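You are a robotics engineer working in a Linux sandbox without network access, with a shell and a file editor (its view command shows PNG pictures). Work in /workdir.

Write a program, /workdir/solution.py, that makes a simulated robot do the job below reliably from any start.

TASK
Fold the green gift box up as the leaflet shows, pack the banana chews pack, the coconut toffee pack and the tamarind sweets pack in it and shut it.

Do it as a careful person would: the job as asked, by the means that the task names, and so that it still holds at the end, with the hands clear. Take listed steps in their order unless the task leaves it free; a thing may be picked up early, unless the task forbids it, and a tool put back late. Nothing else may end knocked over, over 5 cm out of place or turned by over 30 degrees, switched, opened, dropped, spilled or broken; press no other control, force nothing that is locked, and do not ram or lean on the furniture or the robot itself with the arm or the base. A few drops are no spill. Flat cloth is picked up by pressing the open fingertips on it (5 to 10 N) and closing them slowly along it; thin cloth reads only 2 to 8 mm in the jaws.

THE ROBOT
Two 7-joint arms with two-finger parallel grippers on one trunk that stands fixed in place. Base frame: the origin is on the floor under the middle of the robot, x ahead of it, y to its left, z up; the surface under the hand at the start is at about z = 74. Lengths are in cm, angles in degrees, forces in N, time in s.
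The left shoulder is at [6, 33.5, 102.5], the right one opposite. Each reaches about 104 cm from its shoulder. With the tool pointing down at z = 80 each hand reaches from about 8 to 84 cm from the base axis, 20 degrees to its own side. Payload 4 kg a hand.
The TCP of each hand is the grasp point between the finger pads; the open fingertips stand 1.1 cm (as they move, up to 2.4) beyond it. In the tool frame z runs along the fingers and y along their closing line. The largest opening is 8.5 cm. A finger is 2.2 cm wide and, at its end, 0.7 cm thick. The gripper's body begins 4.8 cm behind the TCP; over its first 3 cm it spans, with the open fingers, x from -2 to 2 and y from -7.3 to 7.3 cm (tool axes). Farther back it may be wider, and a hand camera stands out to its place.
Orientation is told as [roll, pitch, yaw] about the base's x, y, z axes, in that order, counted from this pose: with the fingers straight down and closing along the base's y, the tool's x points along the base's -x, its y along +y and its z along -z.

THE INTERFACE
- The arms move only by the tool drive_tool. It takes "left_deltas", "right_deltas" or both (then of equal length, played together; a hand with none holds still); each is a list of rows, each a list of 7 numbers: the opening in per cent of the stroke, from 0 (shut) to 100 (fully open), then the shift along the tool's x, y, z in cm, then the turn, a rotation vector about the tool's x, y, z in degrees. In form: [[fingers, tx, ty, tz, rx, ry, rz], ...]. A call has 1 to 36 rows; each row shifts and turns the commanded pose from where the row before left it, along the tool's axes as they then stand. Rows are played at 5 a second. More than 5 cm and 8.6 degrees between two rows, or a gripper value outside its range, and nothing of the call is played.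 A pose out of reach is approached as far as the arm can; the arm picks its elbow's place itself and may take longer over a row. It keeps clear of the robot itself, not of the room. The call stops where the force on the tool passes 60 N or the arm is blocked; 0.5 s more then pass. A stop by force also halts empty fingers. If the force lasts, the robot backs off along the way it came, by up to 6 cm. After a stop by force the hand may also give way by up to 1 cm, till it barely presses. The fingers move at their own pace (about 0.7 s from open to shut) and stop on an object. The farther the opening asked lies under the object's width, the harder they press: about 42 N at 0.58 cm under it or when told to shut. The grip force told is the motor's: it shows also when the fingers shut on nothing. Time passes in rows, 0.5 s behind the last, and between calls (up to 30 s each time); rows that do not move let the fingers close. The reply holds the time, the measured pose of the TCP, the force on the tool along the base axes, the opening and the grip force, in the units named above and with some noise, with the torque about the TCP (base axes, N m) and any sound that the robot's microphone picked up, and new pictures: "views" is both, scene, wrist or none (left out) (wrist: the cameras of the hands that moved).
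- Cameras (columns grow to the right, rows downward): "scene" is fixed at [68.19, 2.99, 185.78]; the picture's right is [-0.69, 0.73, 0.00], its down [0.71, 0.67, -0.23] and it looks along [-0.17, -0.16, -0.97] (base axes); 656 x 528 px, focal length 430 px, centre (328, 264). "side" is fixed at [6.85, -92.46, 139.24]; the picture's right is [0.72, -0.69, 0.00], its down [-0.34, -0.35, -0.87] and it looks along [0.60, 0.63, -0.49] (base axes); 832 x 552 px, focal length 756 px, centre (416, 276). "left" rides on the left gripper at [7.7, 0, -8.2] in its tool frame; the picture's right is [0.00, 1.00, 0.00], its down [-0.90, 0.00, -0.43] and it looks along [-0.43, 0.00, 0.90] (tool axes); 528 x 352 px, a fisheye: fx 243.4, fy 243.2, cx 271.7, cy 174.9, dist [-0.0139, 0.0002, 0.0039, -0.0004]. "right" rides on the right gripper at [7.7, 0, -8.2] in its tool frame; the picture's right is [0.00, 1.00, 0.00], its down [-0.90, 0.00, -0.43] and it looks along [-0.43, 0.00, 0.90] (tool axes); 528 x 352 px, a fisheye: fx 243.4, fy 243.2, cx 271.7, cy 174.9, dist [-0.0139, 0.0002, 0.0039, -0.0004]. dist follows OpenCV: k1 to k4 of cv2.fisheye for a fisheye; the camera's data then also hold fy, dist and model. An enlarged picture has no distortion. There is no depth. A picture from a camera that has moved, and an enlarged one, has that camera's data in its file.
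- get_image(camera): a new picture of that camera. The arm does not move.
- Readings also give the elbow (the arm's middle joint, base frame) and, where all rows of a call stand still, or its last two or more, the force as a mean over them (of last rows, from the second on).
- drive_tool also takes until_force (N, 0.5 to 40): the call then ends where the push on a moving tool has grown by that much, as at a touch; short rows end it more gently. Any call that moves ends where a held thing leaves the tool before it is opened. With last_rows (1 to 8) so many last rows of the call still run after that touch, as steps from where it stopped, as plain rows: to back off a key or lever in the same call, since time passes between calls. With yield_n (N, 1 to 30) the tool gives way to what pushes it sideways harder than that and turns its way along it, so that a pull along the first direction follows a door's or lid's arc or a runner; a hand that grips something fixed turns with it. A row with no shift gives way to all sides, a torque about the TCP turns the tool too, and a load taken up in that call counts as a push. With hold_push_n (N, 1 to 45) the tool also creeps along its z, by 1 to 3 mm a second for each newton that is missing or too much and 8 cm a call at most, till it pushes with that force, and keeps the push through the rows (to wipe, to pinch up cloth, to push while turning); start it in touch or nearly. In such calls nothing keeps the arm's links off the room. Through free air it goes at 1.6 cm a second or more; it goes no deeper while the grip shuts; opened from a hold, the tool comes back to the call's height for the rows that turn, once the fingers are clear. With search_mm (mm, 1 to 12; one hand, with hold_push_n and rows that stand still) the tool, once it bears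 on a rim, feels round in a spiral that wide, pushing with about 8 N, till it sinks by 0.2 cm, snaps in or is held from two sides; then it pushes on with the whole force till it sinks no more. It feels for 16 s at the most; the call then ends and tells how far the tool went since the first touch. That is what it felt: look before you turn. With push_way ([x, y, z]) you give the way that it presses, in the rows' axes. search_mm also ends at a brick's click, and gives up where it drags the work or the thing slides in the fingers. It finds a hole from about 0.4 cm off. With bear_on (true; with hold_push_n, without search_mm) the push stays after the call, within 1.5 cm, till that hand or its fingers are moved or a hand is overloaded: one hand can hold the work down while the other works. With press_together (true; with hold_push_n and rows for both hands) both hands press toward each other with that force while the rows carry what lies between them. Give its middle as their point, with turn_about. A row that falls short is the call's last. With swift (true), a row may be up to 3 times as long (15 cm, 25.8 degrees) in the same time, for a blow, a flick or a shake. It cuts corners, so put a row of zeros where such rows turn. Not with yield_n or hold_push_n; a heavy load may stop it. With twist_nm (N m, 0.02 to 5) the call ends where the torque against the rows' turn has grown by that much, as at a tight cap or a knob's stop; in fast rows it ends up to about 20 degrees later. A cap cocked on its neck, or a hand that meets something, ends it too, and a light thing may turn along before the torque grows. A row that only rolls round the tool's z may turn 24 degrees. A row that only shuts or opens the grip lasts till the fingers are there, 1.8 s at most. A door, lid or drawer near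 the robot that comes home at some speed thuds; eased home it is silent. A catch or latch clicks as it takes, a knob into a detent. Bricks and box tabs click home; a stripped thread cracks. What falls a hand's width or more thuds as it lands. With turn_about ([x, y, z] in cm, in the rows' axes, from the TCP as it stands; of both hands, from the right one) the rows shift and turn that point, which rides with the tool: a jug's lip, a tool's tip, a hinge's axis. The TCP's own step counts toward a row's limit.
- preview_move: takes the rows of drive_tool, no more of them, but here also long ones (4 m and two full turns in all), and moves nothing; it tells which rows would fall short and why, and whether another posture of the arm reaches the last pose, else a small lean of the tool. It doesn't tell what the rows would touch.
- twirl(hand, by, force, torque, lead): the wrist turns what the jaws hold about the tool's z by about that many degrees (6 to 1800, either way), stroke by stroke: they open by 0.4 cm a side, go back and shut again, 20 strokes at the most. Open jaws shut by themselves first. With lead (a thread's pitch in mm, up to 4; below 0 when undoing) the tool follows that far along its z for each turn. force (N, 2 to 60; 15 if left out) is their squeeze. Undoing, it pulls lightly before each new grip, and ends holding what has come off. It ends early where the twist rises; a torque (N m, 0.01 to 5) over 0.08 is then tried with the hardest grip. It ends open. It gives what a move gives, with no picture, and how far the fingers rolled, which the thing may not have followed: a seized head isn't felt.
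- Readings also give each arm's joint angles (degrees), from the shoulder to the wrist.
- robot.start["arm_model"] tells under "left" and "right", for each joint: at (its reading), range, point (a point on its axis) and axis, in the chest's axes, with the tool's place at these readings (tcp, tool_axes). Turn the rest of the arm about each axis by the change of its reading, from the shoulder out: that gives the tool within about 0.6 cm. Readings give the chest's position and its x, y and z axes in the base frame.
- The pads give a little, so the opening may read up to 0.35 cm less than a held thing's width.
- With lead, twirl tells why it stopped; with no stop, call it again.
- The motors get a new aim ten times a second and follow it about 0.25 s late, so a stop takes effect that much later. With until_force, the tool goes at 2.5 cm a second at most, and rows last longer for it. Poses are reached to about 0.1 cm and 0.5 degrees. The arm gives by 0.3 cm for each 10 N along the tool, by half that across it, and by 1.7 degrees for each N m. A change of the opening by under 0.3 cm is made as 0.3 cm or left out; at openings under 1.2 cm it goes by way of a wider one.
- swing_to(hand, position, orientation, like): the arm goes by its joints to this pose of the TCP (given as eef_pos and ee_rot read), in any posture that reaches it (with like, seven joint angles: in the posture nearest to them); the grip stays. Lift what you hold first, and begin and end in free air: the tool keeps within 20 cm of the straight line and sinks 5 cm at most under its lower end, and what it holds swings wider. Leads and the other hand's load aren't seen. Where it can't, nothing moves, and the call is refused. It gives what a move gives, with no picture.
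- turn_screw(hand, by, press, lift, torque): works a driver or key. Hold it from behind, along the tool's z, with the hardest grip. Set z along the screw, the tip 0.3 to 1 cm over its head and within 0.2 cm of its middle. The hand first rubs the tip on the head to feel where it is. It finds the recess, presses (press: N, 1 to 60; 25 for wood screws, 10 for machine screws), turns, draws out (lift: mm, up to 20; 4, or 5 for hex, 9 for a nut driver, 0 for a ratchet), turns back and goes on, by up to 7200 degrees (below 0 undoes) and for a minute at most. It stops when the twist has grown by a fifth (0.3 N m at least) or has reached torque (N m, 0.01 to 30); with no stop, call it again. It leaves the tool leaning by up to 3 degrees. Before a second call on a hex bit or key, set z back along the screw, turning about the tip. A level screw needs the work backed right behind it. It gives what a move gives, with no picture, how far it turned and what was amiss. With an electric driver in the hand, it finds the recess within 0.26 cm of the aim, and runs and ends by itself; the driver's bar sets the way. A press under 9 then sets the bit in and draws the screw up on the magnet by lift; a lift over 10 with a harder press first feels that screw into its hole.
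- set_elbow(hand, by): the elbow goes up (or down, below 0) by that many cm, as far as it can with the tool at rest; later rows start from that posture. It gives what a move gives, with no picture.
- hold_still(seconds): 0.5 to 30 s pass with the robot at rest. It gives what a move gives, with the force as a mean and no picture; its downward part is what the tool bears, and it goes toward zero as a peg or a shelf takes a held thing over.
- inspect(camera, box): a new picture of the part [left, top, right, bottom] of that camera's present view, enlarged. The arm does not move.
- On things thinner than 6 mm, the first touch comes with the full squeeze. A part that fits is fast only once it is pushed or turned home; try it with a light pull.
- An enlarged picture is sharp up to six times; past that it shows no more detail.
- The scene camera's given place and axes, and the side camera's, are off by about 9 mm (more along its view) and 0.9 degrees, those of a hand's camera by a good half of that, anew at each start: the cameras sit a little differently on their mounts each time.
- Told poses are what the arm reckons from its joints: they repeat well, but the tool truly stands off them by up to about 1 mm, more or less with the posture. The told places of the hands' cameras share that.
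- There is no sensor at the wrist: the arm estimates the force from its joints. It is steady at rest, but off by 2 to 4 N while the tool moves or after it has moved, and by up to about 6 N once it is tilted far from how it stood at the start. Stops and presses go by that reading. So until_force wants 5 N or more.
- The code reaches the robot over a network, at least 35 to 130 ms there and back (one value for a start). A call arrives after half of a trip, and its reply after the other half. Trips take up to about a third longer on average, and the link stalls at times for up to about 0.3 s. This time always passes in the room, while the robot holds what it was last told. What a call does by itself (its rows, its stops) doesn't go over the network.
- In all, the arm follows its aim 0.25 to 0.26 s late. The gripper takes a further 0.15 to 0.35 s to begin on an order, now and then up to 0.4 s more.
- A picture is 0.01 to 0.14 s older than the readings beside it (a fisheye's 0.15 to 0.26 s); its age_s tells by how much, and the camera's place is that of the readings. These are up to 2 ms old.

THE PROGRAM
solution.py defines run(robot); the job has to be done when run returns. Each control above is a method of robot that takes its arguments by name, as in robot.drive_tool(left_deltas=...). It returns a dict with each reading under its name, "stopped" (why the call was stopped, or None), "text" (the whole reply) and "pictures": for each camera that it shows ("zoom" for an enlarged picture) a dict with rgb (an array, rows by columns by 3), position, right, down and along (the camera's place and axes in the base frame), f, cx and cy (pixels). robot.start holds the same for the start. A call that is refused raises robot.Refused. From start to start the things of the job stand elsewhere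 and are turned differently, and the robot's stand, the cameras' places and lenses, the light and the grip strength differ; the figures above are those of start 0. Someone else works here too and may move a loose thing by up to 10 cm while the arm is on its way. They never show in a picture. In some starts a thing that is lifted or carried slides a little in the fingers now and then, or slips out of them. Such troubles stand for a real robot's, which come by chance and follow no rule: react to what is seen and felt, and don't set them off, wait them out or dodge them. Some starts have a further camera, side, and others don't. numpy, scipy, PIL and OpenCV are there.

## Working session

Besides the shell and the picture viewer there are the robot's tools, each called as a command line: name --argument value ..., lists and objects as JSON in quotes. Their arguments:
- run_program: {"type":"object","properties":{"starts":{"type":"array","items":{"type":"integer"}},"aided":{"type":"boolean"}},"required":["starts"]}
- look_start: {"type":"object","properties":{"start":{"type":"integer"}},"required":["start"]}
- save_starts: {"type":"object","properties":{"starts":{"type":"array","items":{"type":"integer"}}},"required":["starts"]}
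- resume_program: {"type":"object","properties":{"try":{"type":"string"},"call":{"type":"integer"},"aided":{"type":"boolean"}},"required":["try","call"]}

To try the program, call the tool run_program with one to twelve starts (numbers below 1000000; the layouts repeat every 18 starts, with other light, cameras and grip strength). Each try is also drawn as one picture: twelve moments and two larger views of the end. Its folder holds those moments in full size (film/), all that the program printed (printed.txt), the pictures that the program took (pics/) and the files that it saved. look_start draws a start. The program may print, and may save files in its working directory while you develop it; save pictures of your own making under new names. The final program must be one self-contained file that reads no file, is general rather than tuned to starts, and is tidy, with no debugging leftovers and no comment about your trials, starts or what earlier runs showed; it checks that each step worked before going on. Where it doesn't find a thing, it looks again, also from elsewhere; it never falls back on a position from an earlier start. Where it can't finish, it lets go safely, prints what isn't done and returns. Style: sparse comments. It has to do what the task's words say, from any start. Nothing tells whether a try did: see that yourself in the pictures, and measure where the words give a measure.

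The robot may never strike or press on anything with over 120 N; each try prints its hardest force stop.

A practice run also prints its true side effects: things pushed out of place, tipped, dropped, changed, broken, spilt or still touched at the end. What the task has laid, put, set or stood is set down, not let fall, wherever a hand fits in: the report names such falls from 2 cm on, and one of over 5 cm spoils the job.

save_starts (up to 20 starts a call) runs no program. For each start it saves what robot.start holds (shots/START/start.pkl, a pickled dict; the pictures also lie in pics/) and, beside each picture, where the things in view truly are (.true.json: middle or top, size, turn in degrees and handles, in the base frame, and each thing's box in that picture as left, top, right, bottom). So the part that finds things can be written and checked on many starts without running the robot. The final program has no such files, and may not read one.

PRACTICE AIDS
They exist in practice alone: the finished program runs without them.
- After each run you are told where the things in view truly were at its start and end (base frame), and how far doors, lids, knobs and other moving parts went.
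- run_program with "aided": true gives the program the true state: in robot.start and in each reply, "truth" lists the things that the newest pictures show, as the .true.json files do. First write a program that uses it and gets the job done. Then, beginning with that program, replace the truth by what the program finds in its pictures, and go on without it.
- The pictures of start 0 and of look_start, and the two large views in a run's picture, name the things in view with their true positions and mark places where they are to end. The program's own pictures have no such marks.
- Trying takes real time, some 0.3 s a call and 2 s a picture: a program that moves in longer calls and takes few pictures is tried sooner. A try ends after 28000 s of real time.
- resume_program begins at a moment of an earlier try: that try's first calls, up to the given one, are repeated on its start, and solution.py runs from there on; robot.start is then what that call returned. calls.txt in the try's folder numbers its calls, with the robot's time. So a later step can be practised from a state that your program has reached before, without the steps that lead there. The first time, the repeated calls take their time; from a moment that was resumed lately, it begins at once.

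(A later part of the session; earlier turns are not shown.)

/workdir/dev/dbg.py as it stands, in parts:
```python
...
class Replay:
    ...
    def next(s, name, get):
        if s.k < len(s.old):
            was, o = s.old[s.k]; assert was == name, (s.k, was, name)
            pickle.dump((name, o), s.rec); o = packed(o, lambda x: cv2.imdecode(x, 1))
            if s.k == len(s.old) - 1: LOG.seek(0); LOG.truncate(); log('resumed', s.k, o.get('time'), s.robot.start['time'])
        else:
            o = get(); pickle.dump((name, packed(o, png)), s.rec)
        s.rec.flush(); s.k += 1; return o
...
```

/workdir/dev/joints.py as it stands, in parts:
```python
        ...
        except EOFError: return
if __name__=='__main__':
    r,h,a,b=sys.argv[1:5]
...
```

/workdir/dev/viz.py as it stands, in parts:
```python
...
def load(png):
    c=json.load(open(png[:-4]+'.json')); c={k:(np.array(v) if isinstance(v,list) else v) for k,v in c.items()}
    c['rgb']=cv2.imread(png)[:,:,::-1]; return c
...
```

```bash
cd /workdir; for s in 2 6 12 0 1 3 5 7 8 10 11 14; do echo "=== $s"; grep -nE "TROUBLE|NOT DONE|Failed|FAILED|Error" runs/049_start$s/log.txt | cut -c1-200; tail -n 1 runs/049_start$s/log.txt | cut -c1-200; done
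```

```text
=== 2
95:NOT DONE crease the tuck flap
98:TROUBLE crease the tuck flap the card is not in the jaws
101:NOT DONE crease the tuck flap
115:    raise Failed(f'could not {what}')
116:<run_path>.Failed: could not crease the tuck flap
118:#271 FAILED: l[-22.0 -4.0 17.0] F[1 -1 -0] g8.53[-27 27 -36 102 19 57 165] r[22.1 -4.0 17.0] F[0 1 0] g8.53[6 33 -36 93 22 61 130] box[-0.0 -0.2 -0.1] 
#271 FAILED: l[-22.0 -4.0 17.0] F[1 -1 -0] g8.53[-27 27 -36 102 19 57 165] r[22.1 -4.0 17.0] F[0 1 0] g8.53[6 33 -36 93 22 61 130] box[-0.0 -0.2 -0.1] 
=== 6
65:NOT DONE roll a side in
128:TROUBLE stand the lid up the left hand fell short
133:NOT DONE stand the lid up
135:TROUBLE stand the lid up the left hand fell short
140:NOT DONE stand the lid up
155:    raise Failed(f'could not {what}')
156:<run_path>.Failed: could not stand the lid up
158:#376 FAILED: l[-22.0 -4.0 17.0] F[1 0 2] g8.53[-35 44 -64 92 41 70 148] r[22.0 -4.0 17.0] F[0 0 -1] g8.53[4 34 -34 90 21 63 132] box[0.0 -0.0 0.4] 
#376 FAILED: l[-22.0 -4.0 17.0] F[1 0 2] g8.53[-35 44 -64 92 41 70 148] r[22.0 -4.0 17.0] F[0 0 -1] g8.53[4 34 -34 90 21 63 132] box[0.0 -0.0 0.4] 
=== 12
131:TROUBLE the banana pack could not be gripped
146:TROUBLE the banana pack could not be gripped
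160:    raise Failed(f'the {name} pack could not be put in the box')
161:<run_path>.Failed: the banana pack could not be put in the box
163:#391 FAILED: l[-22.0 -4.0 17.1] F[1 -1 0] g8.53[-26 27 -37 102 19 57 163] r[22.0 -4.0 17.0] F[-0 2 0] g8.53[6 31 -34 95 19 60 132] box[-0.1 -0.1 0.2] 
#391 FAILED: l[-22.0 -4.0 17.1] F[1 -1 0] g8.53[-26 27 -37 102 19 57 163] r[22.0 -4.0 17.0] F[-0 2 0] g8.53[6 31 -34 95 19 60 132] box[-0.1 -0.1 0.2] 
=== 0
107:TROUBLE the banana pack could not be gripped
123:TROUBLE the banana pack could not be gripped
137:    raise Failed(f'the {name} pack could not be put in the box')
138:<run_path>.Failed: the banana pack could not be put in the box
140:#349 FAILED: l[-22.0 -4.0 17.0] F[3 -0 -1] g8.51[-27 27 -37 103 19 56 163] r[22.0 -4.0 16.9] F[-0 -1 2] g8.48[5 33 -36 93 22 61 132] box[0.0 -0.1 0.1] 
#349 FAILED: l[-22.0 -4.0 17.0] F[3 -0 -1] g8.51[-27 27 -37 103 19 56 163] r[22.0 -4.0 16.9] F[-0 -1 2] g8.48[5 33 -36 93 22 61 132] box[0.0 -0.1 0.1] 
=== 1
#309 LOOK t805 [50.5 12.5 -91.4] q0.88 box[0.0 -0.1 0.2] LID121 TK90
=== 3
41:NOT DONE turn the ears in
80:TROUBLE crease the wings the card is not in the jaws
83:NOT DONE crease the wings
91:NOT DONE fold the wings in
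93:TROUBLE fold the wings in the left hand fell short
110:    raise Failed('the box was not made out in the pictures')
111:<run_path>.Failed: the box was not made out in the pictures
113:#273 FAILED: l[-1.0 -6.0 27.0] F[-0 -1 1] g8.53[50 -7 50 120 171 -46 39] r[19.0 11.0 28.0] F[-0 -1 2] g8.53[36 23 -6 81 -1 64 107] box[-23.8 -0.0 -36.2] RI86 LID8 TK1
#273 FAILED: l[-1.0 -6.0 27.0] F[-0 -1 1] g8.53[50 -7 50 120 171 -46 39] r[19.0 11.0 28.0] F[-0 -1 2] g8.53[36 23 -6 81 -1 64 107] box[-23.8 -0.0 -36.2] RI86 LID8 TK1
=== 5
#338 LOOK t882 [49.3 11.0 -91.4] q1.00 box[0.1 0.0 -0.2] LID120 TK90
=== 7
20:    raise Failed(reply['stopped'] or f'the {short[0]} hand fell short')
21:<run_path>.Failed: stopped in row 3 (left hand): the force on the tool passed its limit at 60 N (the readings are from after the stop); the commanded pose is now the measured one
23:#25 FAILED: l[-10.6 1.2 0.3] F[0 -0 2][6 44 -26 108 31 36 128] r[13.1 0.2 0.3] F[-1 -1 -2][15 48 -25 97 28 41 126] box[-0.4 0.7 -0.5] 
#25 FAILED: l[-10.6 1.2 0.3] F[0 -0 2][6 44 -26 108 31 36 128] r[13.1 0.2 0.3] F[-1 -1 -2][15 48 -25 97 28 41 126] box[-0.4 0.7 -0.5] 
=== 8
118:TROUBLE the banana pack was not found
136:TROUBLE the banana pack was not found
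150:    raise Failed(f'the {name} pack could not be put in the box')
151:<run_path>.Failed: the banana pack could not be put in the box
153:#365 FAILED: l[-22.0 -4.0 17.0] F[1 -0 -1] g8.49[-41 45 -69 96 44 72 149] r[22.0 -4.0 17.0] F[-0 1 0] g8.53[8 32 -35 93 20 61 125] box[0.1 -0.0 -0.3] 
#365 FAILED: l[-22.0 -4.0 17.0] F[1 -0 -1] g8.49[-41 45 -69 96 44 72 149] r[22.0 -4.0 17.0] F[-0 1 0] g8.53[8 32 -35 93 20 61 125] box[0.1 -0.0 -0.3] 
=== 10
#326 LOOK t824 [51.0 11.8 -90.2] q0.99 box[0.1 -0.1 0.0] LID115 TK90
=== 11
21:    raise Failed(reply['stopped'] or f'the {short[0]} hand fell short')
22:<run_path>.Failed: stopped in row 3 (left hand): the force on the tool passed its limit at 60 N (the readings are from after the stop); the commanded pose is now the measured one
24:#32 FAILED: l[-10.4 4.4 0.2] F[-1 2 -1][23 43 -26 111 32 34 110] r[11.9 -4.4 0.3] F[-2 -1 1][8 39 -22 119 32 28 126] box[-0.5 0.8 -0.4] 
#32 FAILED: l[-10.4 4.4 0.2] F[-1 2 -1][23 43 -26 111 32 34 110] r[11.9 -4.4 0.3] F[-2 -1 1][8 39 -22 119 32 28 126] box[-0.5 0.8 -0.4] 
=== 14
114:TROUBLE the coconut pack slipped out
#380 LOOK t902 [53.6 8.2 -101.7] q0.91 box[0.0 -0.1 -0.2] LID115 TK90
```

```bash
cd /workdir
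for s in 7 11; do echo "=== $s"; head -12 runs/049_start$s/log.txt | cut -c1-220; grep -n ">>" runs/049_start$s/log.txt | cut -c1-200; done; echo; grep -h "dragged" runs/049_start*/log.txt | cut -c1-150 | head -60
```

```text
=== 7
#6 banana 0.74 [33.1 40.2 146.0] err[-0.1 0.1 0.0]
#6 tamarind 0.87 [30.0 -29.8 309.0] err[0.0 0.0 0.0]
#6 coconut 0.81 [58.4 24.7 342.0] err[-0.2 0.1 -1.0]
#6 LOOK t6 [45.2 -4.7 -75.8] q0.91 box[0.2 0.0 -0.3]
route [43 -5 -76] [46 3 -81] [48 6 -85] [50 11 -90]
#8 coconut 0.78 [58.7 24.4 342.0] err[0.1 -0.2 -1.0]
#11 gripped: l[-0.0 0.1 0.8] F[1 -1 0] g4.81 box[0.2 0.0 -0.2] 
#14 parked [64. 38.  0.]: l[-0.1 0.0 0.8] F[-0 -2 1] g4.81 box[0.2 0.0 -0.3] 
#18 coconut 0.78 [63.9 38.0 0.0] err[0.0 -0.0 0.0]
#20 dragged [-11.    3.7   0. ] -8: l[-19.5 7.8 0.2] F[7 -2 16] r[3.1 0.7 0.3] F[6 -0 16] box[-8.4 2.9 -6.4] 
#23 LOOK t65 [45.9 4.5 -82.4] q0.97 box[0.1 0.0 -0.4]
   share 0.9196379
13:   #25>> stopped in row 3 (left hand): the force on the tool passed its limit at 60 N (the readings are from after the stop); the commanded pose is now the measured one
=== 11
#6 banana 0.73 [39.3 36.5 289.0] err[-0.1 -0.2 0.0]
#6 tamarind 0.80 [33.1 -33.3 151.0] err[-0.2 -0.4 0.0]
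#6 coconut 0.77 [54.7 28.8 88.0] err[-0.0 -0.3 0.0]
#6 LOOK t12 [38.5 -5.7 -61.1] q0.90 box[-0.2 0.3 0.1]
route [39 -6 -61] [42 -0 -71] [46 5 -80] [50 11 -90]
#8 banana 0.75 [39.3 36.8 289.0] err[-0.1 0.1 0.0]
#11 gripped: l[-0.0 -0.0 0.8] F[0 -0 1] g4.99 box[-0.2 0.3 0.2] 
#14 parked [35. 38.  0.]: l[-0.0 0.0 0.8] F[0 -0 -0] g4.99 box[-0.2 0.3 0.1] 
#18 banana 0.72 [35.2 37.9 0.0] err[0.1 -0.1 0.0]
#20 coconut 0.79 [54.9 29.2 87.0] err[0.2 0.1 -1.0]
#23 gripped: l[-0.1 -0.0 0.9] F[1 1 0] g4.84 box[-0.2 0.3 0.2] 
#26 parked [64. 38.  0.]: l[-0.0 -0.1 0.9] F[-0 0 -0] g4.84 box[-0.2 0.3 -0.0] 
14:   #32>> stopped in row 3 (left hand): the force on the tool passed its limit at 60 N (the readings are from after the stop); the commanded pose is now the measured one

#32 dragged [-4.  -9.4  0. ] 17: l[-13.2 -13.1 0.2] F[5 6 11] r[5.1 2.3 0.3] F[4 3 13] box[-3.1 -5.8 9.0] 
#37 dragged [-4.4 -8.3  0. ] 19: l[-14.6 -10.7 0.3] F[5 5 10] r[5.7 1.8 0.3] F[5 2 12] box[-4.0 -5.5 11.3] 
#42 dragged [-4.6 -6.   0. ] 17: l[-15.5 -6.5 0.3] F[3 5 12] r[7.0 1.2 0.2] F[6 0 14] box[-4.1 -4.2 11.3] 
#47 dragged [2.4 0.6 0. ] -1: l[-10.5 2.4 0.3] F[-4 -3 15] r[13.3 1.8 0.2] F[-6 -2 12] box[1.4 0.5 -1.2] 
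#20 dragged [-3.2 11.   0. ] 14: l[-13.8 7.3 0.3] F[3 -5 15] r[8.9 13.4 0.3] F[2 -8 13] box[-2.4 8.9 6.5] 
#25 dragged [ 0.4 -3.8  0. ] 3: l[-11.7 -1.6 0.3] F[0 7 13] r[12.1 -0.1 0.3] F[-0 6 12] box[0.3 -2.4 1.7] 
#32 dragged [-10.7   1.6   0. ] -22: l[-17.3 9.1 0.3] F[5 -2 15] r[1.6 -5.1 0.3] F[5 -0 12] box[-6.9 1.3 -14.8] 
#37 dragged [-9.2 -0.2  0. ] -20: l[-17.4 5.2 0.3] F[5 -2 14] r[4.4 -3.4 0.2] F[5 1 11] box[-6.9 0.1 -15.9] 
#42 dragged [2.6 1.3 0. ] 6: l[-10.5 1.4 0.3] F[-10 0 16] r[13.3 3.6 0.2] F[-2 -4 12] box[1.8 1.5 3.2] 
#39 dragged [ 2.3 -6.6  0. ] 28: l[8.4 -12.6 0.3] F[-5 4 14] r[-7.9 4.3 0.2] F[0 7 14] box[1.0 -5.4 15.8] 
#44 dragged [ 3.8 -1.6  0. ] 30: l[7.4 -10.9 0.2] F[-8 -1 14] r[-3.6 10.2 0.2] F[5 5 14] box[0.9 -1.9 10.2] 
#49 dragged [ 2.7 -7.1  0. ] 41: l[4.7 -15.8 0.2] F[-7 4 15] r[-4.6 5.8 0.2] F[4 5 12] box[0.4 -5.7 19.9] 
#54 dragged [ 1.4 -0.7  0. ] 37: l[-0.0 -11.3 0.3] F[-6 2 16] r[-0.1 12.4 0.2] F[8 1 13] box[-0.4 -0.7 12.2] 
#59 dragged [1.3 0.3 0. ] 17: l[-4.1 -9.3 0.3] F[-7 3 15] r[4.9 12.5 0.2] F[7 -5 14] box[-0.3 0.3 5.5] 
#64 dragged [-1.4 -2.3  0. ] 35: l[-6.1 -11.5 0.2] F[-4 5 17] r[1.2 10.8 0.1] F[8 -0 13] box[-1.6 -1.6 15.7] 
#69 dragged [-2.1 -0.1  0. ] 38: l[-9.1 -8.4 0.3] F[-3 5 13] r[3.7 11.4 0.2] F[6 -2 11] box[-1.7 -0.1 15.9] 
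#74 dragged [-2.9  1.8  0. ] 40: l[-11.8 -4.6 0.3] F[-0 8 13] r[5.5 11.2 0.2] F[4 -5 11] box[-1.9 0.9 18.9] 
#79 dragged [0.1 0.6 0. ] 9: l[-11.9 0.6 0.3] F[0 4 13] r[11.4 3.7 0.2] F[2 -8 13] box[-0.0 0.6 3.6] 
#54 dragged [-9.2 -3.1  0. ] 0: l[-18.7 -0.8 0.2] F[7 1 9] r[5.0 -0.5 0.2] F[5 1 12] box[-7.9 -1.7 0.5] 
#59 dragged [-10.8  -4.    0. ] 0: l[-20.1 -1.6 0.2] F[3 1 13] r[3.6 -1.2 0.2] F[5 2 12] box[-9.0 -2.6 0.2] 
#64 dragged [-8.8 -3.3  0. ] 1: l[-18.5 -1.1 0.2] F[6 2 15] r[5.2 -0.4 0.2] F[5 2 13] box[-7.4 -1.9 0.8] 
#69 dragged [3.4 0.9 0. ] 1: l[-9.7 2.2 0.2] F[-7 -2 16] r[14.1 2.4 0.2] F[-6 -2 12] box[1.7 1.2 0.3] 
#44 dragged [-9.   4.3  0. ] -18: l[-15.6 12.0 0.3] F[2 -5 15] r[2.4 -3.3 0.3] F[8 -1 14] box[-5.9 2.4 -11.0] 
#49 dragged [-9.3  3.1  0. ] -17: l[-17.0 9.3 0.2] F[4 -4 14] r[3.7 -2.2 0.3] F[7 -1 16] box[-7.2 2.2 -12.9] 
#54 dragged [-7.6  1.1  0. ] -13: l[-16.9 5.0 0.2] F[5 -3 14] r[6.0 -0.7 0.3] F[6 1 13] box[-6.1 0.7 -10.5] 
#59 dragged [2.3 0.2 0. ] 4: l[-10.5 1.0 0.2] F[-4 2 15] r[13.2 2.5 0.2] F[-1 -3 13] box[1.4 -0.0 2.7] 
#32 dragged [0.4 5.5 0. ] 32: l[-10.0 -0.8 0.2] F[-6 1 15] r[9.7 12.4 0.3] F[3 -7 15] box[1.0 2.4 14.5] 
#37 dragged [-1.1  1.6  0. ] 7: l[-12.6 1.3 0.2] F[4 -2 18] r[10.8 4.2 0.3] F[2 -9 13] box[-0.7 0.6 2.4] 
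#32 dragged [-4.1  1.3  0. ] 24: l[-12.6 -4.5 0.2] F[5 4 13] r[5.3 10.5 0.2] F[5 -4 16] box[-2.0 0.7 10.4] 
#37 dragged [-4.2  2.7  0. ] 30: l[-13.7 -2.0 0.3] F[4 5 13] r[6.1 10.2 0.2] F[4 -5 17] box[-2.1 1.2 14.0] 
#42 dragged [-0.2  0.3  0. ] 7: l[-12.1 0.8 0.2] F[1 5 13] r[11.5 2.9 0.3] F[3 -5 14] box[0.1 -0.1 2.0] 
#32 dragged [-9.3  1.9  0. ] -12: l[-17.2 8.2 0.2] F[7 -5 12] r[3.7 -2.8 0.2] F[8 1 14] box[-6.5 1.5 -8.6] 
#37 dragged [-6. -0.  0.] -9: l[-15.4 4.9 0.2] F[7 -4 14] r[7.1 -1.9 0.2] F[7 3 14] box[-4.2 0.0 -5.8] 
#42 dragged [-9.5  0.1  0. ] -10: l[-18.6 3.6 0.2] F[7 -3 15] r[4.7 -0.6 0.2] F[6 1 12] box[-7.4 -0.0 -7.7] 
#47 dragged [3.  0.4 0. ] 4: l[-10.1 1.1 0.2] F[-6 1 17] r[13.7 2.8 0.2] F[-5 -2 11] box[2.0 0.3 3.5] 
#20 dragged [-11.    3.7   0. ] -8: l[-19.5 7.8 0.2] F[7 -2 16] r[3.1 0.7 0.3] F[6 -0 16] box[-8.4 2.9 -6.4] 
#32 dragged [-8.   8.4  0. ] -12: l[-16.5 13.3 0.2] F[4 -6 14] r[4.4 1.9 0.2] F[7 -4 16] box[-5.5 6.2 -8.3] 
#37 dragged [-8.9  7.2  0. ] -11: l[-18.0 10.9 0.2] F[5 -5 14] r[4.5 2.9 0.2] F[7 -1 17] box[-6.8 5.8 -7.8] 
#42 dragged [-8.1  5.   0. ] -10: l[-17.7 7.4 0.2] F[5 -6 15] r[5.7 3.2 0.2] F[7 -1 13] box[-6.5 4.3 -7.4] 
#47 dragged [ 2.9 -1.3  0. ] 3: l[-9.9 0.2 0.2] F[-5 4 13] r[13.8 1.4 0.2] F[-5 1 10] box[1.9 -0.6 2.0] 
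```

```bash
cd /workdir; sed -n 86,125p runs/049_start0/log.txt | cut -c1-200; echo; sed -n 100,120p runs/049_start8/log.txt | cut -c1-200; echo;  sed -n 112,132p runs/049_start12/log.txt | cut -c1-200; grep -h "in box" runs/04[89]_start*/log.txt | tr '\n' ' '
```

```text
#237 tuck: l[-2.0 8.4 22.3] F[-2 -2 0] g0.28[-3 41 -17 66 -15 76 82] box[0.0 -0.2 0.2] LID-8
#238 folded: l[-2.0 14.9 14.5] F[4 1 5] g0.28[-23 71 -46 130 14 -75 131] box[-0.1 -0.2 -0.1] BW85 LID-51 TK134
#246 LOOK t689 [51.0 11.1 -90.2] q0.97 box[-0.1 -0.1 0.0] TK78/77 LID-29/-28
#249 banana 0.73 [43.1 48.1 179.0] err[0.0 -0.0 -1.0]
#252 gripped: l[0.0 0.1 0.8] F[-1 3 2] g5.04 box[-0.1 -0.1 0.1] RT87 LID-28 TK77
#257 LOOK t705 [51.0 11.2 -90.1] q0.97 box[0.0 -0.1 -0.1] LID-29
#259 banana 0.62 [51.4 14.7 180.0] err[0.1 -0.0 0.0]
#260 down: l[-3.5 0.5 1.1] F[2 0 -1] g5.01 box[0.0 -0.1 -0.2] BW89
#269 LOOK t724 [51.0 11.2 -90.1] q0.97 box[-0.0 -0.1 -0.0] LID-29
#269 banana 0.60 [44.9 17.8 270.0] err[-6.4 0.6 89.0]
   in box [ -6.7  -6.1 360.1]
#271 banana 0.59 [51.4 17.3 181.0] err[0.1 0.1 0.0]
#273 banana 0.59 [51.4 17.3 181.0] err[0.1 0.1 0.0]
#275 banana 0.55 [51.4 17.2 181.0] err[0.1 -0.0 0.0]
   #277>> stopped in row 3 (left hand): the force on the tool changed by as much as was asked; the commanded pose now lies on the row's line, as far along as the tool got
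#280 banana 0.56 [51.4 17.1 181.0] err[0.1 -0.1 0.0]
   #282>> stopped in row 3 (left hand): the force on the tool changed by as much as was asked; the commanded pose now lies on the row's line, as far along as the tool got
#285 banana 0.55 [51.4 17.1 181.0] err[0.1 -0.1 0.0]
   #287>> stopped in row 3 (left hand): the force on the tool changed by as much as was asked; the commanded pose now lies on the row's line, as far along as the tool got
#290 banana 0.55 [51.4 17.1 181.0] err[0.1 -0.1 0.0]
   #292>> stopped in row 3 (left hand): the force on the tool changed by as much as was asked; the commanded pose now lies on the row's line, as far along as the tool got
TROUBLE the banana pack could not be gripped
#293 trouble: l[-0.1 -0.1 15.2] F[-1 1 -2] g6.61[-10 41 -50 90 33 65 132] r[4.9 27.8 17.0] F[-0 -0 0] g8.48[23 29 -8 93 5 59 147] box[-0.0 -0.1 -0.0] 
#303 LOOK t784 [51.0 11.2 -90.2] q0.98 box[-0.0 -0.1 0.0] LID-29
#309 LOOK t789 [51.0 11.2 -90.1] q0.97 box[-0.0 -0.1 -0.0] LID-29
#309 banana 0.57 [44.8 18.1 271.0] err[-6.5 0.9 -90.0]
   in box [ -6.9  -6.2 361.1]
#311 banana 0.58 [51.4 17.3 181.0] err[0.1 0.1 0.0]
#313 banana 0.58 [51.4 17.3 181.0] err[0.1 0.1 0.0]
#315 banana 0.55 [51.4 17.1 181.0] err[0.1 -0.1 0.0]
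   #317>> stopped in row 3 (left hand): the force on the tool changed by as much as was asked; the commanded pose now lies on the row's line, as far along as the tool got
#320 banana 0.55 [51.4 17.1 181.0] err[0.0 -0.1 0.0]
   #322>> stopped in row 3 (left hand): the force on the tool changed by as much as was asked; the commanded pose now lies on the row's line, as far along as the tool got
#325 banana 0.56 [51.3 17.1 181.0] err[-0.1 -0.1 0.0]
   #327>> stopped in row 3 (left hand): the force on the tool changed by as much as was asked; the commanded pose now lies on the row's line, as far along as the tool got
#330 banana 0.56 [51.5 17.2 181.0] err[0.1 -0.0 0.0]
   #332>> stopped in row 3 (left hand): the force on the tool changed by as much as was asked; the commanded pose now lies on the row's line, as far along as the tool got
TROUBLE the banana pack could not be gripped
#333 trouble: l[-0.0 0.0 15.1] F[-1 1 -1] g6.64[-5 37 -39 90 25 62 138] r[5.0 27.9 17.0] F[-0 1 1] g8.48[6 33 -36 93 21 61 133] box[-0.0 -0.1 -0.1] 
#343 LOOK t847 [51.0 11.2 -90.2] q0.97 box[0.0 -0.1 0.1] LID-29

#273 banana 0.55 [51.3 21.6 180.0] err[0.0 3.8 -1.0]
#275 banana 0.55 [51.3 21.6 180.0] err[0.0 3.8 -1.0]
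#277 banana 0.57 [52.3 20.2 0.0] err[1.0 2.4 -1.0]
   #279>> stopped in row 5 (left hand): the force on the tool changed by as much as was asked; the commanded pose now lies on the row's line, as far along as the tool got
#282 banana 0.57 [53.6 21.7 178.0] err[1.4 3.8 0.0]
   #284>> stopped in row 5 (left hand): the force on the tool changed by as much as was asked; the commanded pose now lies on the row's line, as far along as the tool got
#287 banana 0.59 [46.9 19.7 265.0] err[-6.3 1.5 -90.0]
#289 banana 0.60 [47.0 18.8 263.0] err[-6.2 0.6 88.0]
#291 banana 0.52 [53.2 18.3 534.0] err[0.0 0.1 -1.0]
#293 banana 0.60 [47.0 18.5 263.0] err[-6.2 0.3 88.0]
#295 banana 0.48 [54.5 22.1 535.0] err[1.3 3.9 0.0]
#297 banana 0.60 [47.0 18.7 263.0] err[-6.2 0.5 88.0]
#299 banana 0.51 [53.3 18.4 174.0] err[0.1 0.2 -1.0]
#301 banana 0.60 [47.0 18.7 262.0] err[-6.2 0.5 87.0]
#303 banana 0.52 [53.1 18.4 174.0] err[-0.1 0.2 -1.0]
#305 banana 0.60 [47.0 18.7 263.0] err[-6.2 0.5 88.0]
#307 banana 0.51 [53.3 18.3 174.0] err[0.1 0.1 -1.0]
#309 banana 0.60 [47.0 18.7 262.0] err[-6.2 0.5 87.0]
TROUBLE the banana pack was not found
#309 trouble: l[0.0 0.1 12.9] F[1 1 -0] g8.49[0 31 -27 102 18 51 62] r[28.7 3.2 17.0] F[-0 1 -1] g8.53[27 28 -4 93 2 59 148] box[-0.3 1.4 -6.0] LW89
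#319 LOOK t826 [52.3 12.1 -96.6] q0.91 box[0.1 -0.0 -0.1] LID-29

#284 folded: l[-2.0 14.9 14.5] F[3 2 4] g0.28[-22 71 -46 129 15 -74 130] box[-0.2 -0.2 0.1] LID-51 BW86 TK133
#292 LOOK t763 [50.8 10.3 -92.7] q0.93 box[-0.1 -0.1 0.7] TK76/76 LID-26/-28
#295 banana 0.70 [34.9 33.9 0.0] err[0.1 -0.1 0.0]
#298 gripped: l[0.0 0.0 0.7] F[-1 -1 0] g4.99 box[-0.1 -0.1 0.6] RT86
#303 LOOK t778 [50.8 10.2 -92.4] q0.72 box[-0.2 -0.1 0.3] LID-26
#305 banana 0.61 [51.5 13.7 -3.0] err[0.2 -0.0 -1.0]
#306 down: l[-3.5 0.3 1.2] F[0 -0 -0] g4.99 box[-0.2 -0.1 0.4] LID-28 BW90
#315 LOOK t797 [50.8 10.2 -92.4] q0.88 box[-0.2 -0.1 0.3] LID-26
#315 banana 0.61 [44.9 17.5 267.0] err[-6.3 1.3 88.0]
   in box [ -7.   -6.2 359.4]
#317 banana 0.65 [51.4 16.2 -1.0] err[0.2 -0.0 0.0]
#319 banana 0.64 [51.3 16.2 -2.0] err[0.1 -0.0 -1.0]
   #321>> stopped in row 3 (left hand): the force on the tool changed by as much as was asked; the commanded pose now lies on the row's line, as far along as the tool got
#324 banana 0.63 [51.4 16.2 -2.0] err[0.2 -0.0 -1.0]
   #326>> stopped in row 3 (left hand): the force on the tool changed by as much as was asked; the commanded pose now lies on the row's line, as far along as the tool got
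#329 banana 0.63 [51.3 16.2 -2.0] err[0.1 -0.0 -1.0]
   #331>> stopped in row 3 (left hand): the force on the tool changed by as much as was asked; the commanded pose now lies on the row's line, as far along as the tool got
#334 banana 0.64 [51.3 16.2 -2.0] err[0.1 -0.1 -1.0]
   #336>> stopped in row 3 (left hand): the force on the tool changed by as much as was asked; the commanded pose now lies on the row's line, as far along as the tool got
TROUBLE the banana pack could not be gripped
#337 trouble: l[0.1 0.0 15.0] F[-1 -1 0] g6.63[-2 36 -36 90 23 61 142] r[-4.4 -28.0 17.0] F[1 1 -0] g8.53[7 30 -32 96 18 59 133] box[-0.4 -0.1 0.3] TK76
   in box [-5.8  0.3 91.2]    in box [  6.2   0.4 268.1]    in box [  0.    0.5 270.1]    in box [ -6.3   0.4 270. ]    in box [  6.1   0.5 268.1]    in box [ -0.    0.4 270.1]    in box [-6.   0.4 90.4]    in box [ 6.2  0.4 88.4]    in box [ -0.    0.4 270.3]    in box [ -6.7  -6.1 360.1]    in box [ -6.9  -6.2 361.1]    in box [ -7.3  -6.2 360.2]    in box [-6.1  0.2 90.1]    in box [ 6.   0.6 88. ]    in box [ 0.1  0.4 89.9]    in box [-6.5  0.4 91. ]    in box [  6.1   0.5 269. ]    in box [-0.   0.4 89.9]    in box [ -7.   -6.2 359.4]    in box [ -6.9  -6.3 360.4]    in box [ -5.2  -6.2 360.3]    in box [ -6.1   0.3 270.4]    in box [  6.3   0.4 268.4]    in box [ -0.    0.4 449.4]    in box [-6.   0.4 90.5]    in box [ 6.2  0.5 88.6]    in box [ 0.   0.7 90.6]    in box [-6.   0.6 90.5]    in box [  6.1   0.6 268.5]    in box [ 0.1  0.5 90.5]    in box [ -7.1  -6.1 360.7]    in box [ -6.6  -6.1 359.5]    in box [ -6.9  -6.1 359.5] 
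```

```bash
cd /workdir; cat dev/replay.py; python3 dev/replay.py 049_start7 23 26 | cut -c1-260; python3 dev/replay.py 049_start11 30 33 | cut -c1-260; sed -n 20,34p runs/049_start7/calls.txt | cut -c1-400; ls runs/049_start0/pics | tail -60 | tr '\n' ' '
```

```text
# python3 dev/replay.py RUN first last : offline replay with the run's own solution.py, prints cmd-measured
import sys,os,pickle,numpy as np
run=sys.argv[1]; os.chdir('/workdir/tmp')
ns={}; exec(open(f'/workdir/runs/{run}/solution.py').read(),ns)
f=open(f'/workdir/runs/{run}/replies.pkl','rb'); n=-1
while 1:
    try: pickle.load(f); n+=1
    except EOFError: break
a,b=int(sys.argv[2]),int(sys.argv[3]); ns['RESUME']=(run,min(n,b+1))
class R:
    class Refused(Exception): pass
    start={'time':1}
    def __getattr__(s,k): sys.exit()
Rot=ns['Rot']
class D(ns['Dev']):
    def call(s,name,**k):
        o=ns['Dev'].call(s,name,**k)
        if a<=s.n<=b and name in('drive_tool','swing_to'):
            t=f'{s.n} {name[:5]}'
            for h in ns['HANDS']:
                p,A=s.measured(h); q,B=s.cmd[h]
                t+=f" | {h[0]} {ns['f1'](p,0)} d{ns['f1'](p-q,2)} r{ns['f1'](Rot.from_matrix(A@B.T).as_rotvec(degrees=True))} F{ns['f1'](s.state[h+'_contact_force'],0)}"
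            print(t)
        return o
D(R()).work()
24 drive | l [45 15 77] d[0.10 0.00 0.75] r[0.2 -0.2 0.0] F[-4 0 20] | r [47 -9 77] d[-0.03 0.08 0.79] r[-0.0 -0.0 0.1] F[-1 -2 17]
25 drive | l [46 15 77] d[-7.50 -9.25 0.78] r[-0.2 0.2 -0.3] F[-0 -0 2] | r [48 -8 77] d[-2.96 -8.97 0.81] r[-0.2 -0.1 -0.0] F[-1 1 -2]
31 drive | l [37 5 77] d[-0.04 0.13 0.76] r[0.4 -0.2 0.0] F[-2 2 20] | r [40 -19 77] d[-0.02 0.03 0.73] r[-0.3 -0.0 0.1] F[-3 -0 18]
32 drive | l [37 6 77] d[-8.64 -8.66 0.74] r[-0.1 0.3 -0.4] F[1 2 -1] | r [40 -18 77] d[-2.24 -8.63 0.77] r[-0.7 0.0 0.0] F[-2 1 1]
20 62.3 s drive_tool
21 64.6 s drive_tool
22 64.7 s get_image
23 64.8 s get_image
24 68.5 s drive_tool
25 69.6 s drive_tool
26 69.7 s inspect
27 72.9 s drive_tool
28 75.3 s drive_tool
29 78.4 s drive_tool
30 80.8 s drive_tool
312_right.json 312_right.png 315_left.json 315_left.png 316_scene.json 316_scene.png 317_right.json 317_right.png 319_left.json 319_left.png 324_left.json 324_left.png 329_left.json 329_left.png 334_left.json 334_left.png 346_zoom.json 346_zoom.png 347_left.json 347_left.png 348_right.json 348_right.png 350_left.json 350_left.png 352_zoom.json 352_zoom.png 353_left.json 353_left.png 354_right.json 354_right.png 356_left.json 356_left.png 357_scene.json 357_scene.png 358_right.json 358_right.png 360_left.json 360_left.png 365_left.json 365_left.png 370_left.json 370_left.png 375_left.json 375_left.png 387_zoom.json 387_zoom.png 388_left.json 388_left.png 389_right.json 389_right.png 391_left.json 391_left.png 393_zoom.json 393_zoom.png 394_left.json 394_left.png 395_right.json 395_right.png 396_zoom.json 396_zoom.png Traceback (most recent call last):
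  File "/workdir/dev/replay.py", line 25, in <module>
    D(R()).work()
    ~~~~~~~~~~~^^
  File "<string>", line 1202, in work
  File "<string>", line 879, in lay_out
  File "<string>", line 868, in slide
  File "<string>", line 855, in drag
  File "<string>", line 183, in both
  File "<string>", line 172, in move
Failed: stopped in row 3 (left hand): the force on the tool passed its limit at 60 N (the readings are from after the stop); the commanded pose is now the measured one
Traceback (most recent call last):
  File "/workdir/dev/replay.py", line 25, in <module>
    D(R()).work()
    ~~~~~~~~~~~^^
  File "<string>", line 1202, in work
  File "<string>", line 879, in lay_out
  File "<string>", line 868, in slide
  File "<string>", line 855, in drag
  File "<string>", line 183, in both
  File "<string>", line 172, in move
Failed: stopped in row 3 (left hand): the force on the tool passed its limit at 60 N (the readings are from after the stop); the commanded pose is now the measured one
```

```bash
cd /workdir; cat dev/mont.py; grep -n "get_image" runs/049_start0/calls.txt | sed -n 60,75p | tr '\n' ';'; ls runs/049_start0/pics | grep png | sed -n 85,110p | tr '\n' ' '
```

```text
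import sys,glob,cv2,numpy as np,os
run=sorted(glob.glob('/workdir/runs/*'))[-1] if sys.argv[1]=='last' else glob.glob(f'/workdir/runs/{sys.argv[1]}*')[0]
fs=sorted(f for f in glob.glob(run+'/pics/*.png') if not os.path.basename(f).startswith('000'))
if len(sys.argv)>2 and sys.argv[2]!='all': fs=[f for f in fs if any(os.path.basename(f).startswith(k.zfill(3)) for k in sys.argv[2].split(','))]
w=int(sys.argv[3]) if len(sys.argv)>3 else 500; h=int(w*0.76)
ims=[]
for f in fs:
    i=cv2.imread(f); s=min(w/i.shape[1],h/i.shape[0]); i=cv2.resize(i,None,fx=s,fy=s,interpolation=cv2.INTER_AREA)
    o=np.zeros((h,w,3),np.uint8); o[:i.shape[0],:i.shape[1]]=i[:h,:w]; o=(255*(o/255.)**0.75).astype(np.uint8); cv2.putText(o,os.path.basename(f)[:-4],(4,14),0,0.5,(0,255,255)); ims.append(o)
nc=min(len(ims),max(1,1600//w))
while len(ims)%nc: ims.append(np.zeros_like(ims[0]))
cv2.imwrite('/workdir/tmp/m.png',np.vstack([np.hstack(ims[i:i+nc]) for i in range(0,len(ims),nc)]))
print(run,len(fs))
302:302 784.1 s get_image;303:303 784.2 s get_image;305:305 786.7 s get_image;308:308 789.1 s get_image;309:309 789.2 s get_image;311:311 794.2 s get_image;312:312 795.4 s get_image;313:313 795.5 s get_image;315:315 804.1 s get_image;320:320 811.6 s get_image;325:325 820.8 s get_image;330:330 828.2 s get_image;342:342 847.5 s get_image;343:343 847.6 s get_image;345:345 850.2 s get_image;348:348 852.5 s get_image;356_left.png 357_scene.png 358_right.png 360_left.png 365_left.png 370_left.png 375_left.png 387_zoom.png 388_left.png 389_right.png 391_left.png 393_zoom.png 394_left.png 395_right.png 396_zoom.png 
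```

```bash
cd /workdir; cat > tmp/rp.py <<'EOF'
import pickle, cv2, numpy as np
def replies(run):
    f=open(f'/workdir/runs/{run}/replies.pkl','rb'); out=[]
    while 1:
        try: out.append(pickle.load(f))
        except EOFError: return out
def pic(o):
    k,c=next(iter(o['pictures'].items())); return k,dict(c,rgb=cv2.imdecode(c['rgb'],1))
def looks(run):
    f=open(f'/workdir/runs/{run}/looks.pkl','rb'); out=[]
    while 1:
        try: out.append(pickle.load(f))
        except EOFError: return out
def mont(ims,w=528,nc=3,path='/workdir/tmp/m.png'):
    h=int(w*0.7); L=[]
    for t,i in ims:
        s=min(w/i.shape[1],h/i.shape[0]); i=cv2.resize(i[...,::-1],None,fx=s,fy=s,interpolation=cv2.INTER_AREA)
        o=np.zeros((h,w,3),np.uint8); o[:i.shape[0],:i.shape[1]]=i[:h,:w]; cv2.putText(o,t,(4,14),0,0.5,(0,255,255)); L.append(o)
    nc=min(nc,len(L))
    while len(L)%nc: L.append(np.zeros_like(L[0]))
    cv2.imwrite(path,np.vstack([np.hstack(L[i:i+nc]) for i in range(0,len(L),nc)]))
if __name__=='__main__':
    import sys; ims=[]
    for a in sys.argv[1:]:
        run,ns=a.split(':'); R=replies(run)
        for n in ns.split(','): k,c=pic(R[int(n)][1]); ims.append((f'{run} {n} {k}',c['rgb']))
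    mont(ims)
EOF
python3 tmp/rp.py 049_start0:265,271 049_start8:273,289 049_start12:311,317
```

```text
(no output)
```

View /workdir/tmp/m.png

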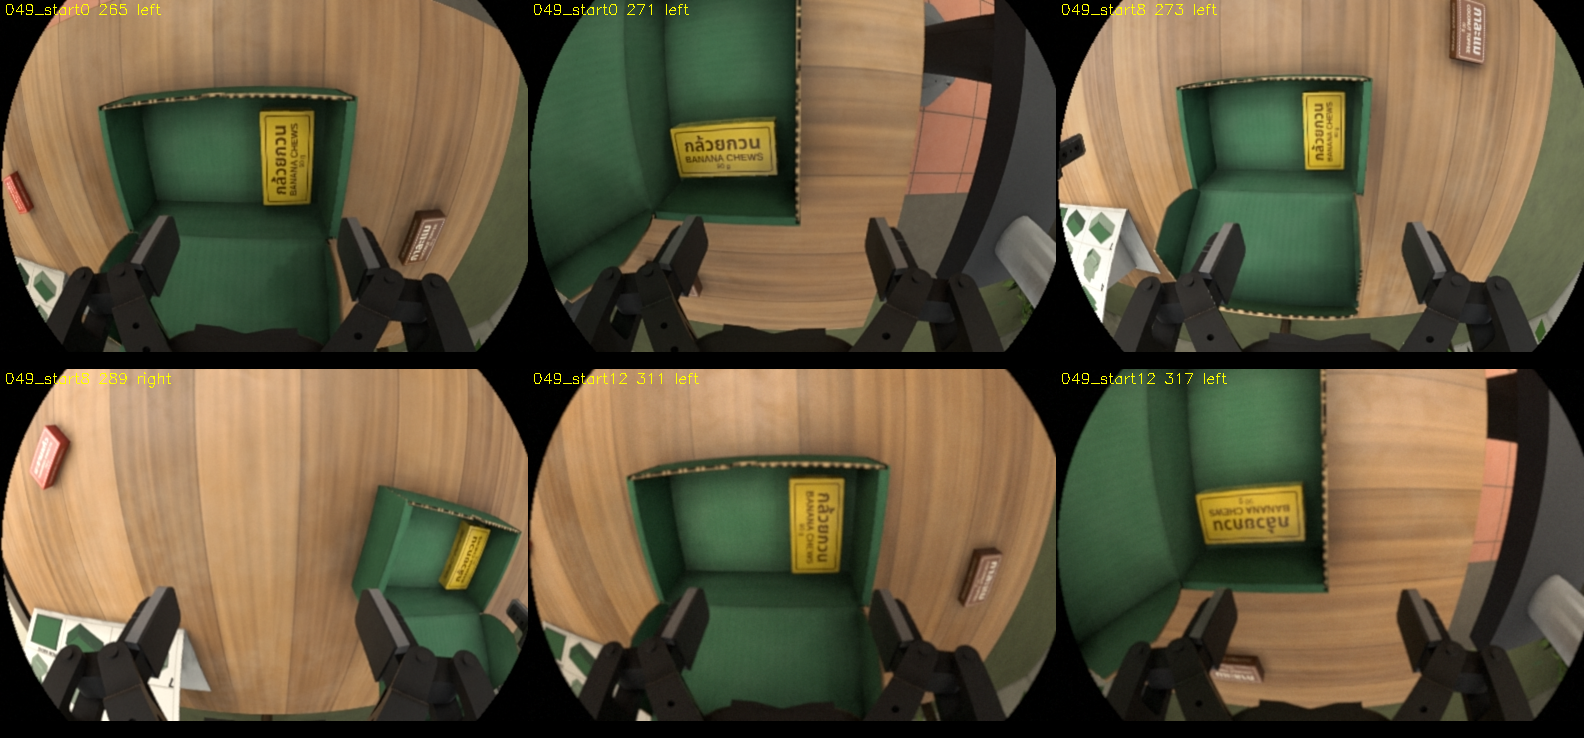

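```bash
cd /workdir; sed -n 106,132p runs/049_start14/log.txt | cut -c1-200; echo ==== 3; sed -n 20,94p runs/049_start3/log.txt | cut -c1-230
```

```text
#286 banana 0.59 [54.7 11.5 168.0] err[0.0 0.1 0.0]
#287 down: l[-3.5 0.3 1.1] F[-1 0 0] g4.99 box[0.0 -0.2 0.1] BW90
#296 LOOK t742 [53.5 8.1 -101.4] q0.86 box[0.1 -0.2 0.1] LID-27
#296 banana 0.54 [54.9 14.0 169.0] err[-0.1 0.1 -1.0]
   in box [ -6.1   0.3 270.4]
#298 coconut 0.80 [35.2 33.0 179.0] err[0.0 0.0 -1.0]
#301 gripped: l[0.1 0.0 0.8] F[2 -0 1] g4.80 box[0.1 -0.2 0.1] 
   #302>> stopped in row 3 (left hand): the held thing left the tool; the commanded pose is now the measured one
TROUBLE the coconut pack slipped out
#303 trouble: l[0.0 0.1 8.7] F[0 -1 1] g4.32[-39 26 -50 129 33 38 146] r[-10.8 45.6 17.0] F[-1 0 1] g8.52[20 26 -11 98 5 56 137] box[0.1 -0.2 0.1] 
#313 LOOK t771 [53.5 8.1 -101.4] q0.87 box[0.0 -0.2 0.2] LID-27
#319 LOOK t776 [53.5 8.1 -101.3] q0.86 box[0.0 -0.2 0.1] LID-27
#319 coconut 0.00  
#321 coconut 0.82 [35.2 33.3 179.0] err[0.1 0.0 -1.0]
#324 gripped: l[-0.0 -0.0 0.8] F[0 -2 1] g4.85 box[0.0 -0.2 0.1] 
#329 LOOK t789 [53.5 8.1 -101.5] q0.83 box[0.0 -0.2 0.2] LID-27
#331 coconut 0.71 [53.1 4.6 169.0] err[0.1 0.0 0.0]
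#332 down: l[3.5 0.6 1.1] F[-2 -1 0] g4.85 box[0.0 -0.2 0.3] 
#341 LOOK t808 [53.5 8.1 -101.4] q0.72 box[0.1 -0.2 0.2] LID-27
#341 coconut 0.74 [52.7 1.9 167.0] err[-0.0 0.0 -1.0]
   in box [  6.3   0.4 268.4]
#343 tamarind 0.88 [51.5 -45.1 3.0] err[-0.1 0.0 1.0]
#346 gripped: r[0.0 -0.1 1.3] F[2 -1 1] g4.61 box[0.1 -0.2 0.0] 
#351 LOOK t824 [53.5 8.2 -101.4] q0.62 box[0.1 -0.2 0.2] LID-27
#353 tamarind 0.66 [54.0 8.1 349.0] err[0.0 -0.0 1.0]
#354 down: r[0.0 0.3 1.6] F[-0 1 1] g4.61 box[0.1 -0.1 0.1] 
#362 LOOK t838 [53.5 8.1 -101.4] q0.76 box[0.0 -0.1 0.1] LID-27
==== 3
#54 LOOK t130 [49.6 11.0 -91.4] q0.97 box[0.0 0.1 -0.3]
#54 STEP raise the back wall
#56 hold: r[4.0 20.7 0.6] F[5 -6 18] g8.57 box[-0.1 0.2 -0.3] 
#59 edge -0.04: l[-15.8 20.6 -0.0] F[-9 -1 5] box[-0.1 0.2 -0.3] 
#60 pried: l[-12.4 20.6 5.1] F[-5 -2 11] box[-0.1 0.2 -0.3] LW67
#64 hold: r[-3.1 -3.4 0.8] F[7 -7 25] g8.60 box[-0.1 0.2 -0.3] LW34
#65 wing: l[-11.1 19.1 1.5] F[-1 1 3] g0.27 box[-0.1 0.2 -0.3] LW45
#66 160: l[-11.6 -1.1 9.3] F[-3 -7 23] g0.82[-47 95 -65 69 0 87 135] box[-0.1 0.2 -0.4] BW141 LBE-12 LW-18 LID-16
#75 LOOK t214 [49.7 11.2 -91.6] q0.94 box[0.1 0.2 -0.3] BW82 LID-12 LW5/4 LBE-12/-11 RBE-12 FW2
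#75 STEP raise the front wall
#77 hold: l[-2.0 -8.4 0.3] F[-4 -4 34] g8.57 box[0.1 0.2 -0.3] BW82
#80 edge -0.09: r[17.3 -9.4 -0.1] F[13 -1 6] box[0.1 0.2 -0.3] RBE-11
#81 pried: r[13.0 -9.4 5.8] F[5 -3 13] box[0.1 0.2 -0.3] RFE71
#85 hold: l[-1.0 1.9 0.3] F[-4 -7 33] g8.60 box[0.1 0.2 -0.3] RFE36 LID-11
#86 ear: r[12.3 -10.1 1.8] F[-2 -1 2] g0.27 box[0.1 0.2 -0.3] RFE42
#87 150: r[12.5 -4.4 3.3] F[2 -7 5] g0.44[-30 74 -58 120 -41 -2 68] box[0.1 0.2 -0.1] RFE-33 FW145 LFE-22
#96 LOOK t286 [49.8 11.1 -91.7] q0.92 box[0.0 0.1 -0.2] FW76 LFE-9/-13 RFE1/2 BW83 LID-12
#96 STEP turn the ears in
#98 hold: l[-3.0 -0.5 0.3] F[-2 -6 28] g7.65 box[0.0 0.2 -0.2] RFE2 FW85 LFE-13
   #105>> stopped in row 5 (left hand): the held thing left the tool; the commanded pose is now the measured one
#110 LOOK t331 [49.9 11.1 -91.8] q0.91 box[0.0 0.1 -0.1] RFE116/90 RBE87/87 FW76 BW73 LID-12
NOT DONE turn the ears in
#112 hold: l[-3.0 -0.5 0.3] F[-3 -5 26] g7.62 box[0.0 0.1 -0.0] RFE90 FW82 RBE87 BW73
   #119>> stopped in row 5 (left hand): the held thing left the tool; the commanded pose is now the measured one
#124 LOOK t375 [49.9 11.1 -91.8] q0.94 box[0.0 0.1 -0.2] RFE86/92 RBE87/87 FW79 BW61 LID-13
#124 STEP turn the ears in
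#126 hold: r[2.9 -0.5 0.3] F[3 -6 24] g7.45 box[0.0 0.1 -0.1] BW60
   #133>> stopped in row 5 (right hand): the held thing left the tool; the commanded pose is now the measured one
#138 LOOK t422 [49.9 11.1 -91.7] q0.94 box[0.0 0.2 -0.2] LFE81/89 LBE87 FW79 BW72 LID-12
#138 STEP raise a side
#140 hold: r[3.8 0.3 0.6] F[7 -6 24] g2.07 box[0.0 0.2 -0.2] BW72 LFE89 LBE86
#143 edge -0.14: l[-24.8 0.0 -0.1] F[-11 0 4] box[0.0 0.2 -0.1] 
#144 pried: l[-20.9 0.0 5.8] F[-7 -3 12] box[0.0 0.2 -0.1] LI62 LT6
#156 LOOK t472 [50.0 11.2 -91.7] q0.89 box[0.1 0.1 -0.2] LO50/48 LI27/30 FW79 BW72 LID-12
#156 STEP roll a side in
#158 drawn: r[10.4 -0.1 6.0] F[0 -4 6] g4.49[21 50 -32 80 28 57 30] box[-0.0 0.3 -0.1] FW92 BW84 LI30 LT1
#160 down: l[-9.8 3.4 3.4] F[2 -2 7] g2.31[26 35 11 122 -11 2 -6] box[-0.0 0.3 0.1] LI131 LT26 LO90 LBE90 LW4
   #161>> stopped in row 2 (left hand): the held thing left the tool; the commanded pose is now the measured one
#162 clamp: l[-10.7 3.2 3.1] F[-1 -1 1] g0.92[31 40 12 137 -11 -33 -11] box[-0.1 0.3 0.6] LI122 LT57
   #167>> heard: click, click
#169 pressed: l[-10.5 3.1 1.6] F[-1 -8 36] g1.33 box[-0.2 0.1 -0.5] FW88 BW88 LI90 LT91
#174 LOOK t523 [50.1 11.4 -92.5] q0.95 box[0.1 0.1 0.1] LO89/90 FW79 BW88 LID-11
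#174 STEP raise a side
#176 hold: l[-3.7 0.3 0.6] F[-1 -5 32] g2.07 box[0.1 0.1 0.3] 
#179 edge -0.09: r[24.9 0.1 -0.0] F[12 -1 8] box[0.1 0.1 0.2] 
#180 pried: r[20.7 0.1 5.9] F[8 -4 12] box[-0.0 0.0 0.2] RT5 RI65
   #188>> stopped in row 5 (left hand): the held thing left the tool; the commanded pose is now the measured one
#193 LOOK t573 [50.2 11.5 -92.7] q0.83 box[0.2 -0.1 0.1] RO55/48 RI19/33 FW85 BW88 LID-11
#193 STEP roll a side in
#195 drawn: l[-10.4 0.1 6.7] F[1 -3 19] g4.62[5 37 -12 100 10 44 70] box[0.2 -0.1 -0.1] RT1 RI33
   #197>> stopped in row 9 (right hand): the held thing left the tool; the commanded pose is now the measured one
#198 down: r[9.8 3.3 3.4] F[-2 1 7] g2.31[72 51 45 98 -38 29 -16] box[-0.2 0.6 2.9] RO90 RT23 RI135 RBE90 RW100
#199 clamp: r[10.3 2.9 3.0] F[-4 -5 2] g1.22[83 54 46 110 -41 6 -20] box[0.0 0.5 2.7] RT50 RI126
   #200>> stopped in row 4 (left hand): the held thing left the tool; the commanded pose is now the measured one
   #205>> heard: click, click
#207 pressed: r[10.3 3.2 1.6] F[4 -9 35] g1.36 box[0.1 1.0 1.7] RT89 RI91 RW52
#212 LOOK t619 [52.3 11.4 -91.9] q0.86 box[0.2 -1.1 0.7] RO88/90 FW64 BW102 LID-22
#215 LOOK t619 [52.4 11.4 -91.9] q0.87 box[0.1 -1.2 0.7] RO88/90 FW63 BW102 LID-23
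#215 STEP crease the wings
#216 wings: l[-13.0 8.0 14.9] F[1 -1 4] g0.27[-8 49 -20 61 0 80 84] r[13.0 8.1 14.7] F[-1 -3 2][26 52 14 53 -28 82 75] box[0.2 -0.2 1.0] tilt2 LW-1 LID-8
TROUBLE crease the wings the card is not in the jaws
#216 trouble: l[-13.0 8.0 14.9] F[1 -1 4] g0.27[-8 49 -20 61 0 80 84] r[13.0 8.1 14.7] F[-1 -3 2][26 52 14 53 -28 82 75] box[0.2 -0.2 1.0] tilt2 
#227 LOOK t657 [52.2 11.2 -90.5] q0.94 box[0.0 0.0 -0.3] LW-2/-1 RW52/52 LID-10/-9
NOT DONE crease the wings
#229 wings: l[-12.9 8.0 14.9] F[-1 2 2] g0.31[-7 48 -16 63 -3 80 85] r[13.0 8.2 15.4] F[3 -1 9] g2.65[14 54 -18 50 -3 80 63] box[1.0 -1.0 8.5] tilt26 LW-9 LID17
#242 LOOK t700 [54.2 12.5 -92.7] q0.96 box[-0.0 0.0 -0.1] LW58/59 RW65/65 LID1/2
#245 LOOK t700 [54.2 12.5 -92.7] q0.95 box[-0.0 0.0 -0.1] LW58/59 RW65/65 LID1/2
#246 STEP fold the wings in
#247 pinched: l[-6.9 8.2 13.8] F[-3 -1 3] g1.84[-22 67 -25 56 -31 86 98] r[6.9 8.3 13.8] F[2 -3 3] g1.77[-5 64 -32 67 -36 57 89] box[-2.6 0.9 0.9] tilt5 RW118 LW169 LID0
#254 LOOK t730 [49.8 23.7 -85.5] q0.33 box[-1.0 -3.4 -37.6] LW68/100 RW-26/68 LID6/4
#257 LOOK t730 [46.5 24.5 -122.7] q0.89 box[0.0 -0.0 -0.4] LW98/100 RW64/68 LID5/4
NOT DONE fold the wings in
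   #259>> left hand out of reach, approached as far as the arm can: row 15 (row 15: joint 6 at its end (1 is at the shoulder); short by 2.1 cm and 7.0 degrees)
TROUBLE fold the wings in the left hand fell short
#259 trouble: l[-20.8 4.4 19.3] F[2 -3 16] g4.39[-20 66 -25 22 2 117 125] r[19.6 5.5 18.9] F[-1 -1 1] g4.39[3 22 -41 122 -36 7 50] box[-23.9 -0.1 -38.3] tilt14 RT95 BW91 RW68 LW100 LID24 TK11
```

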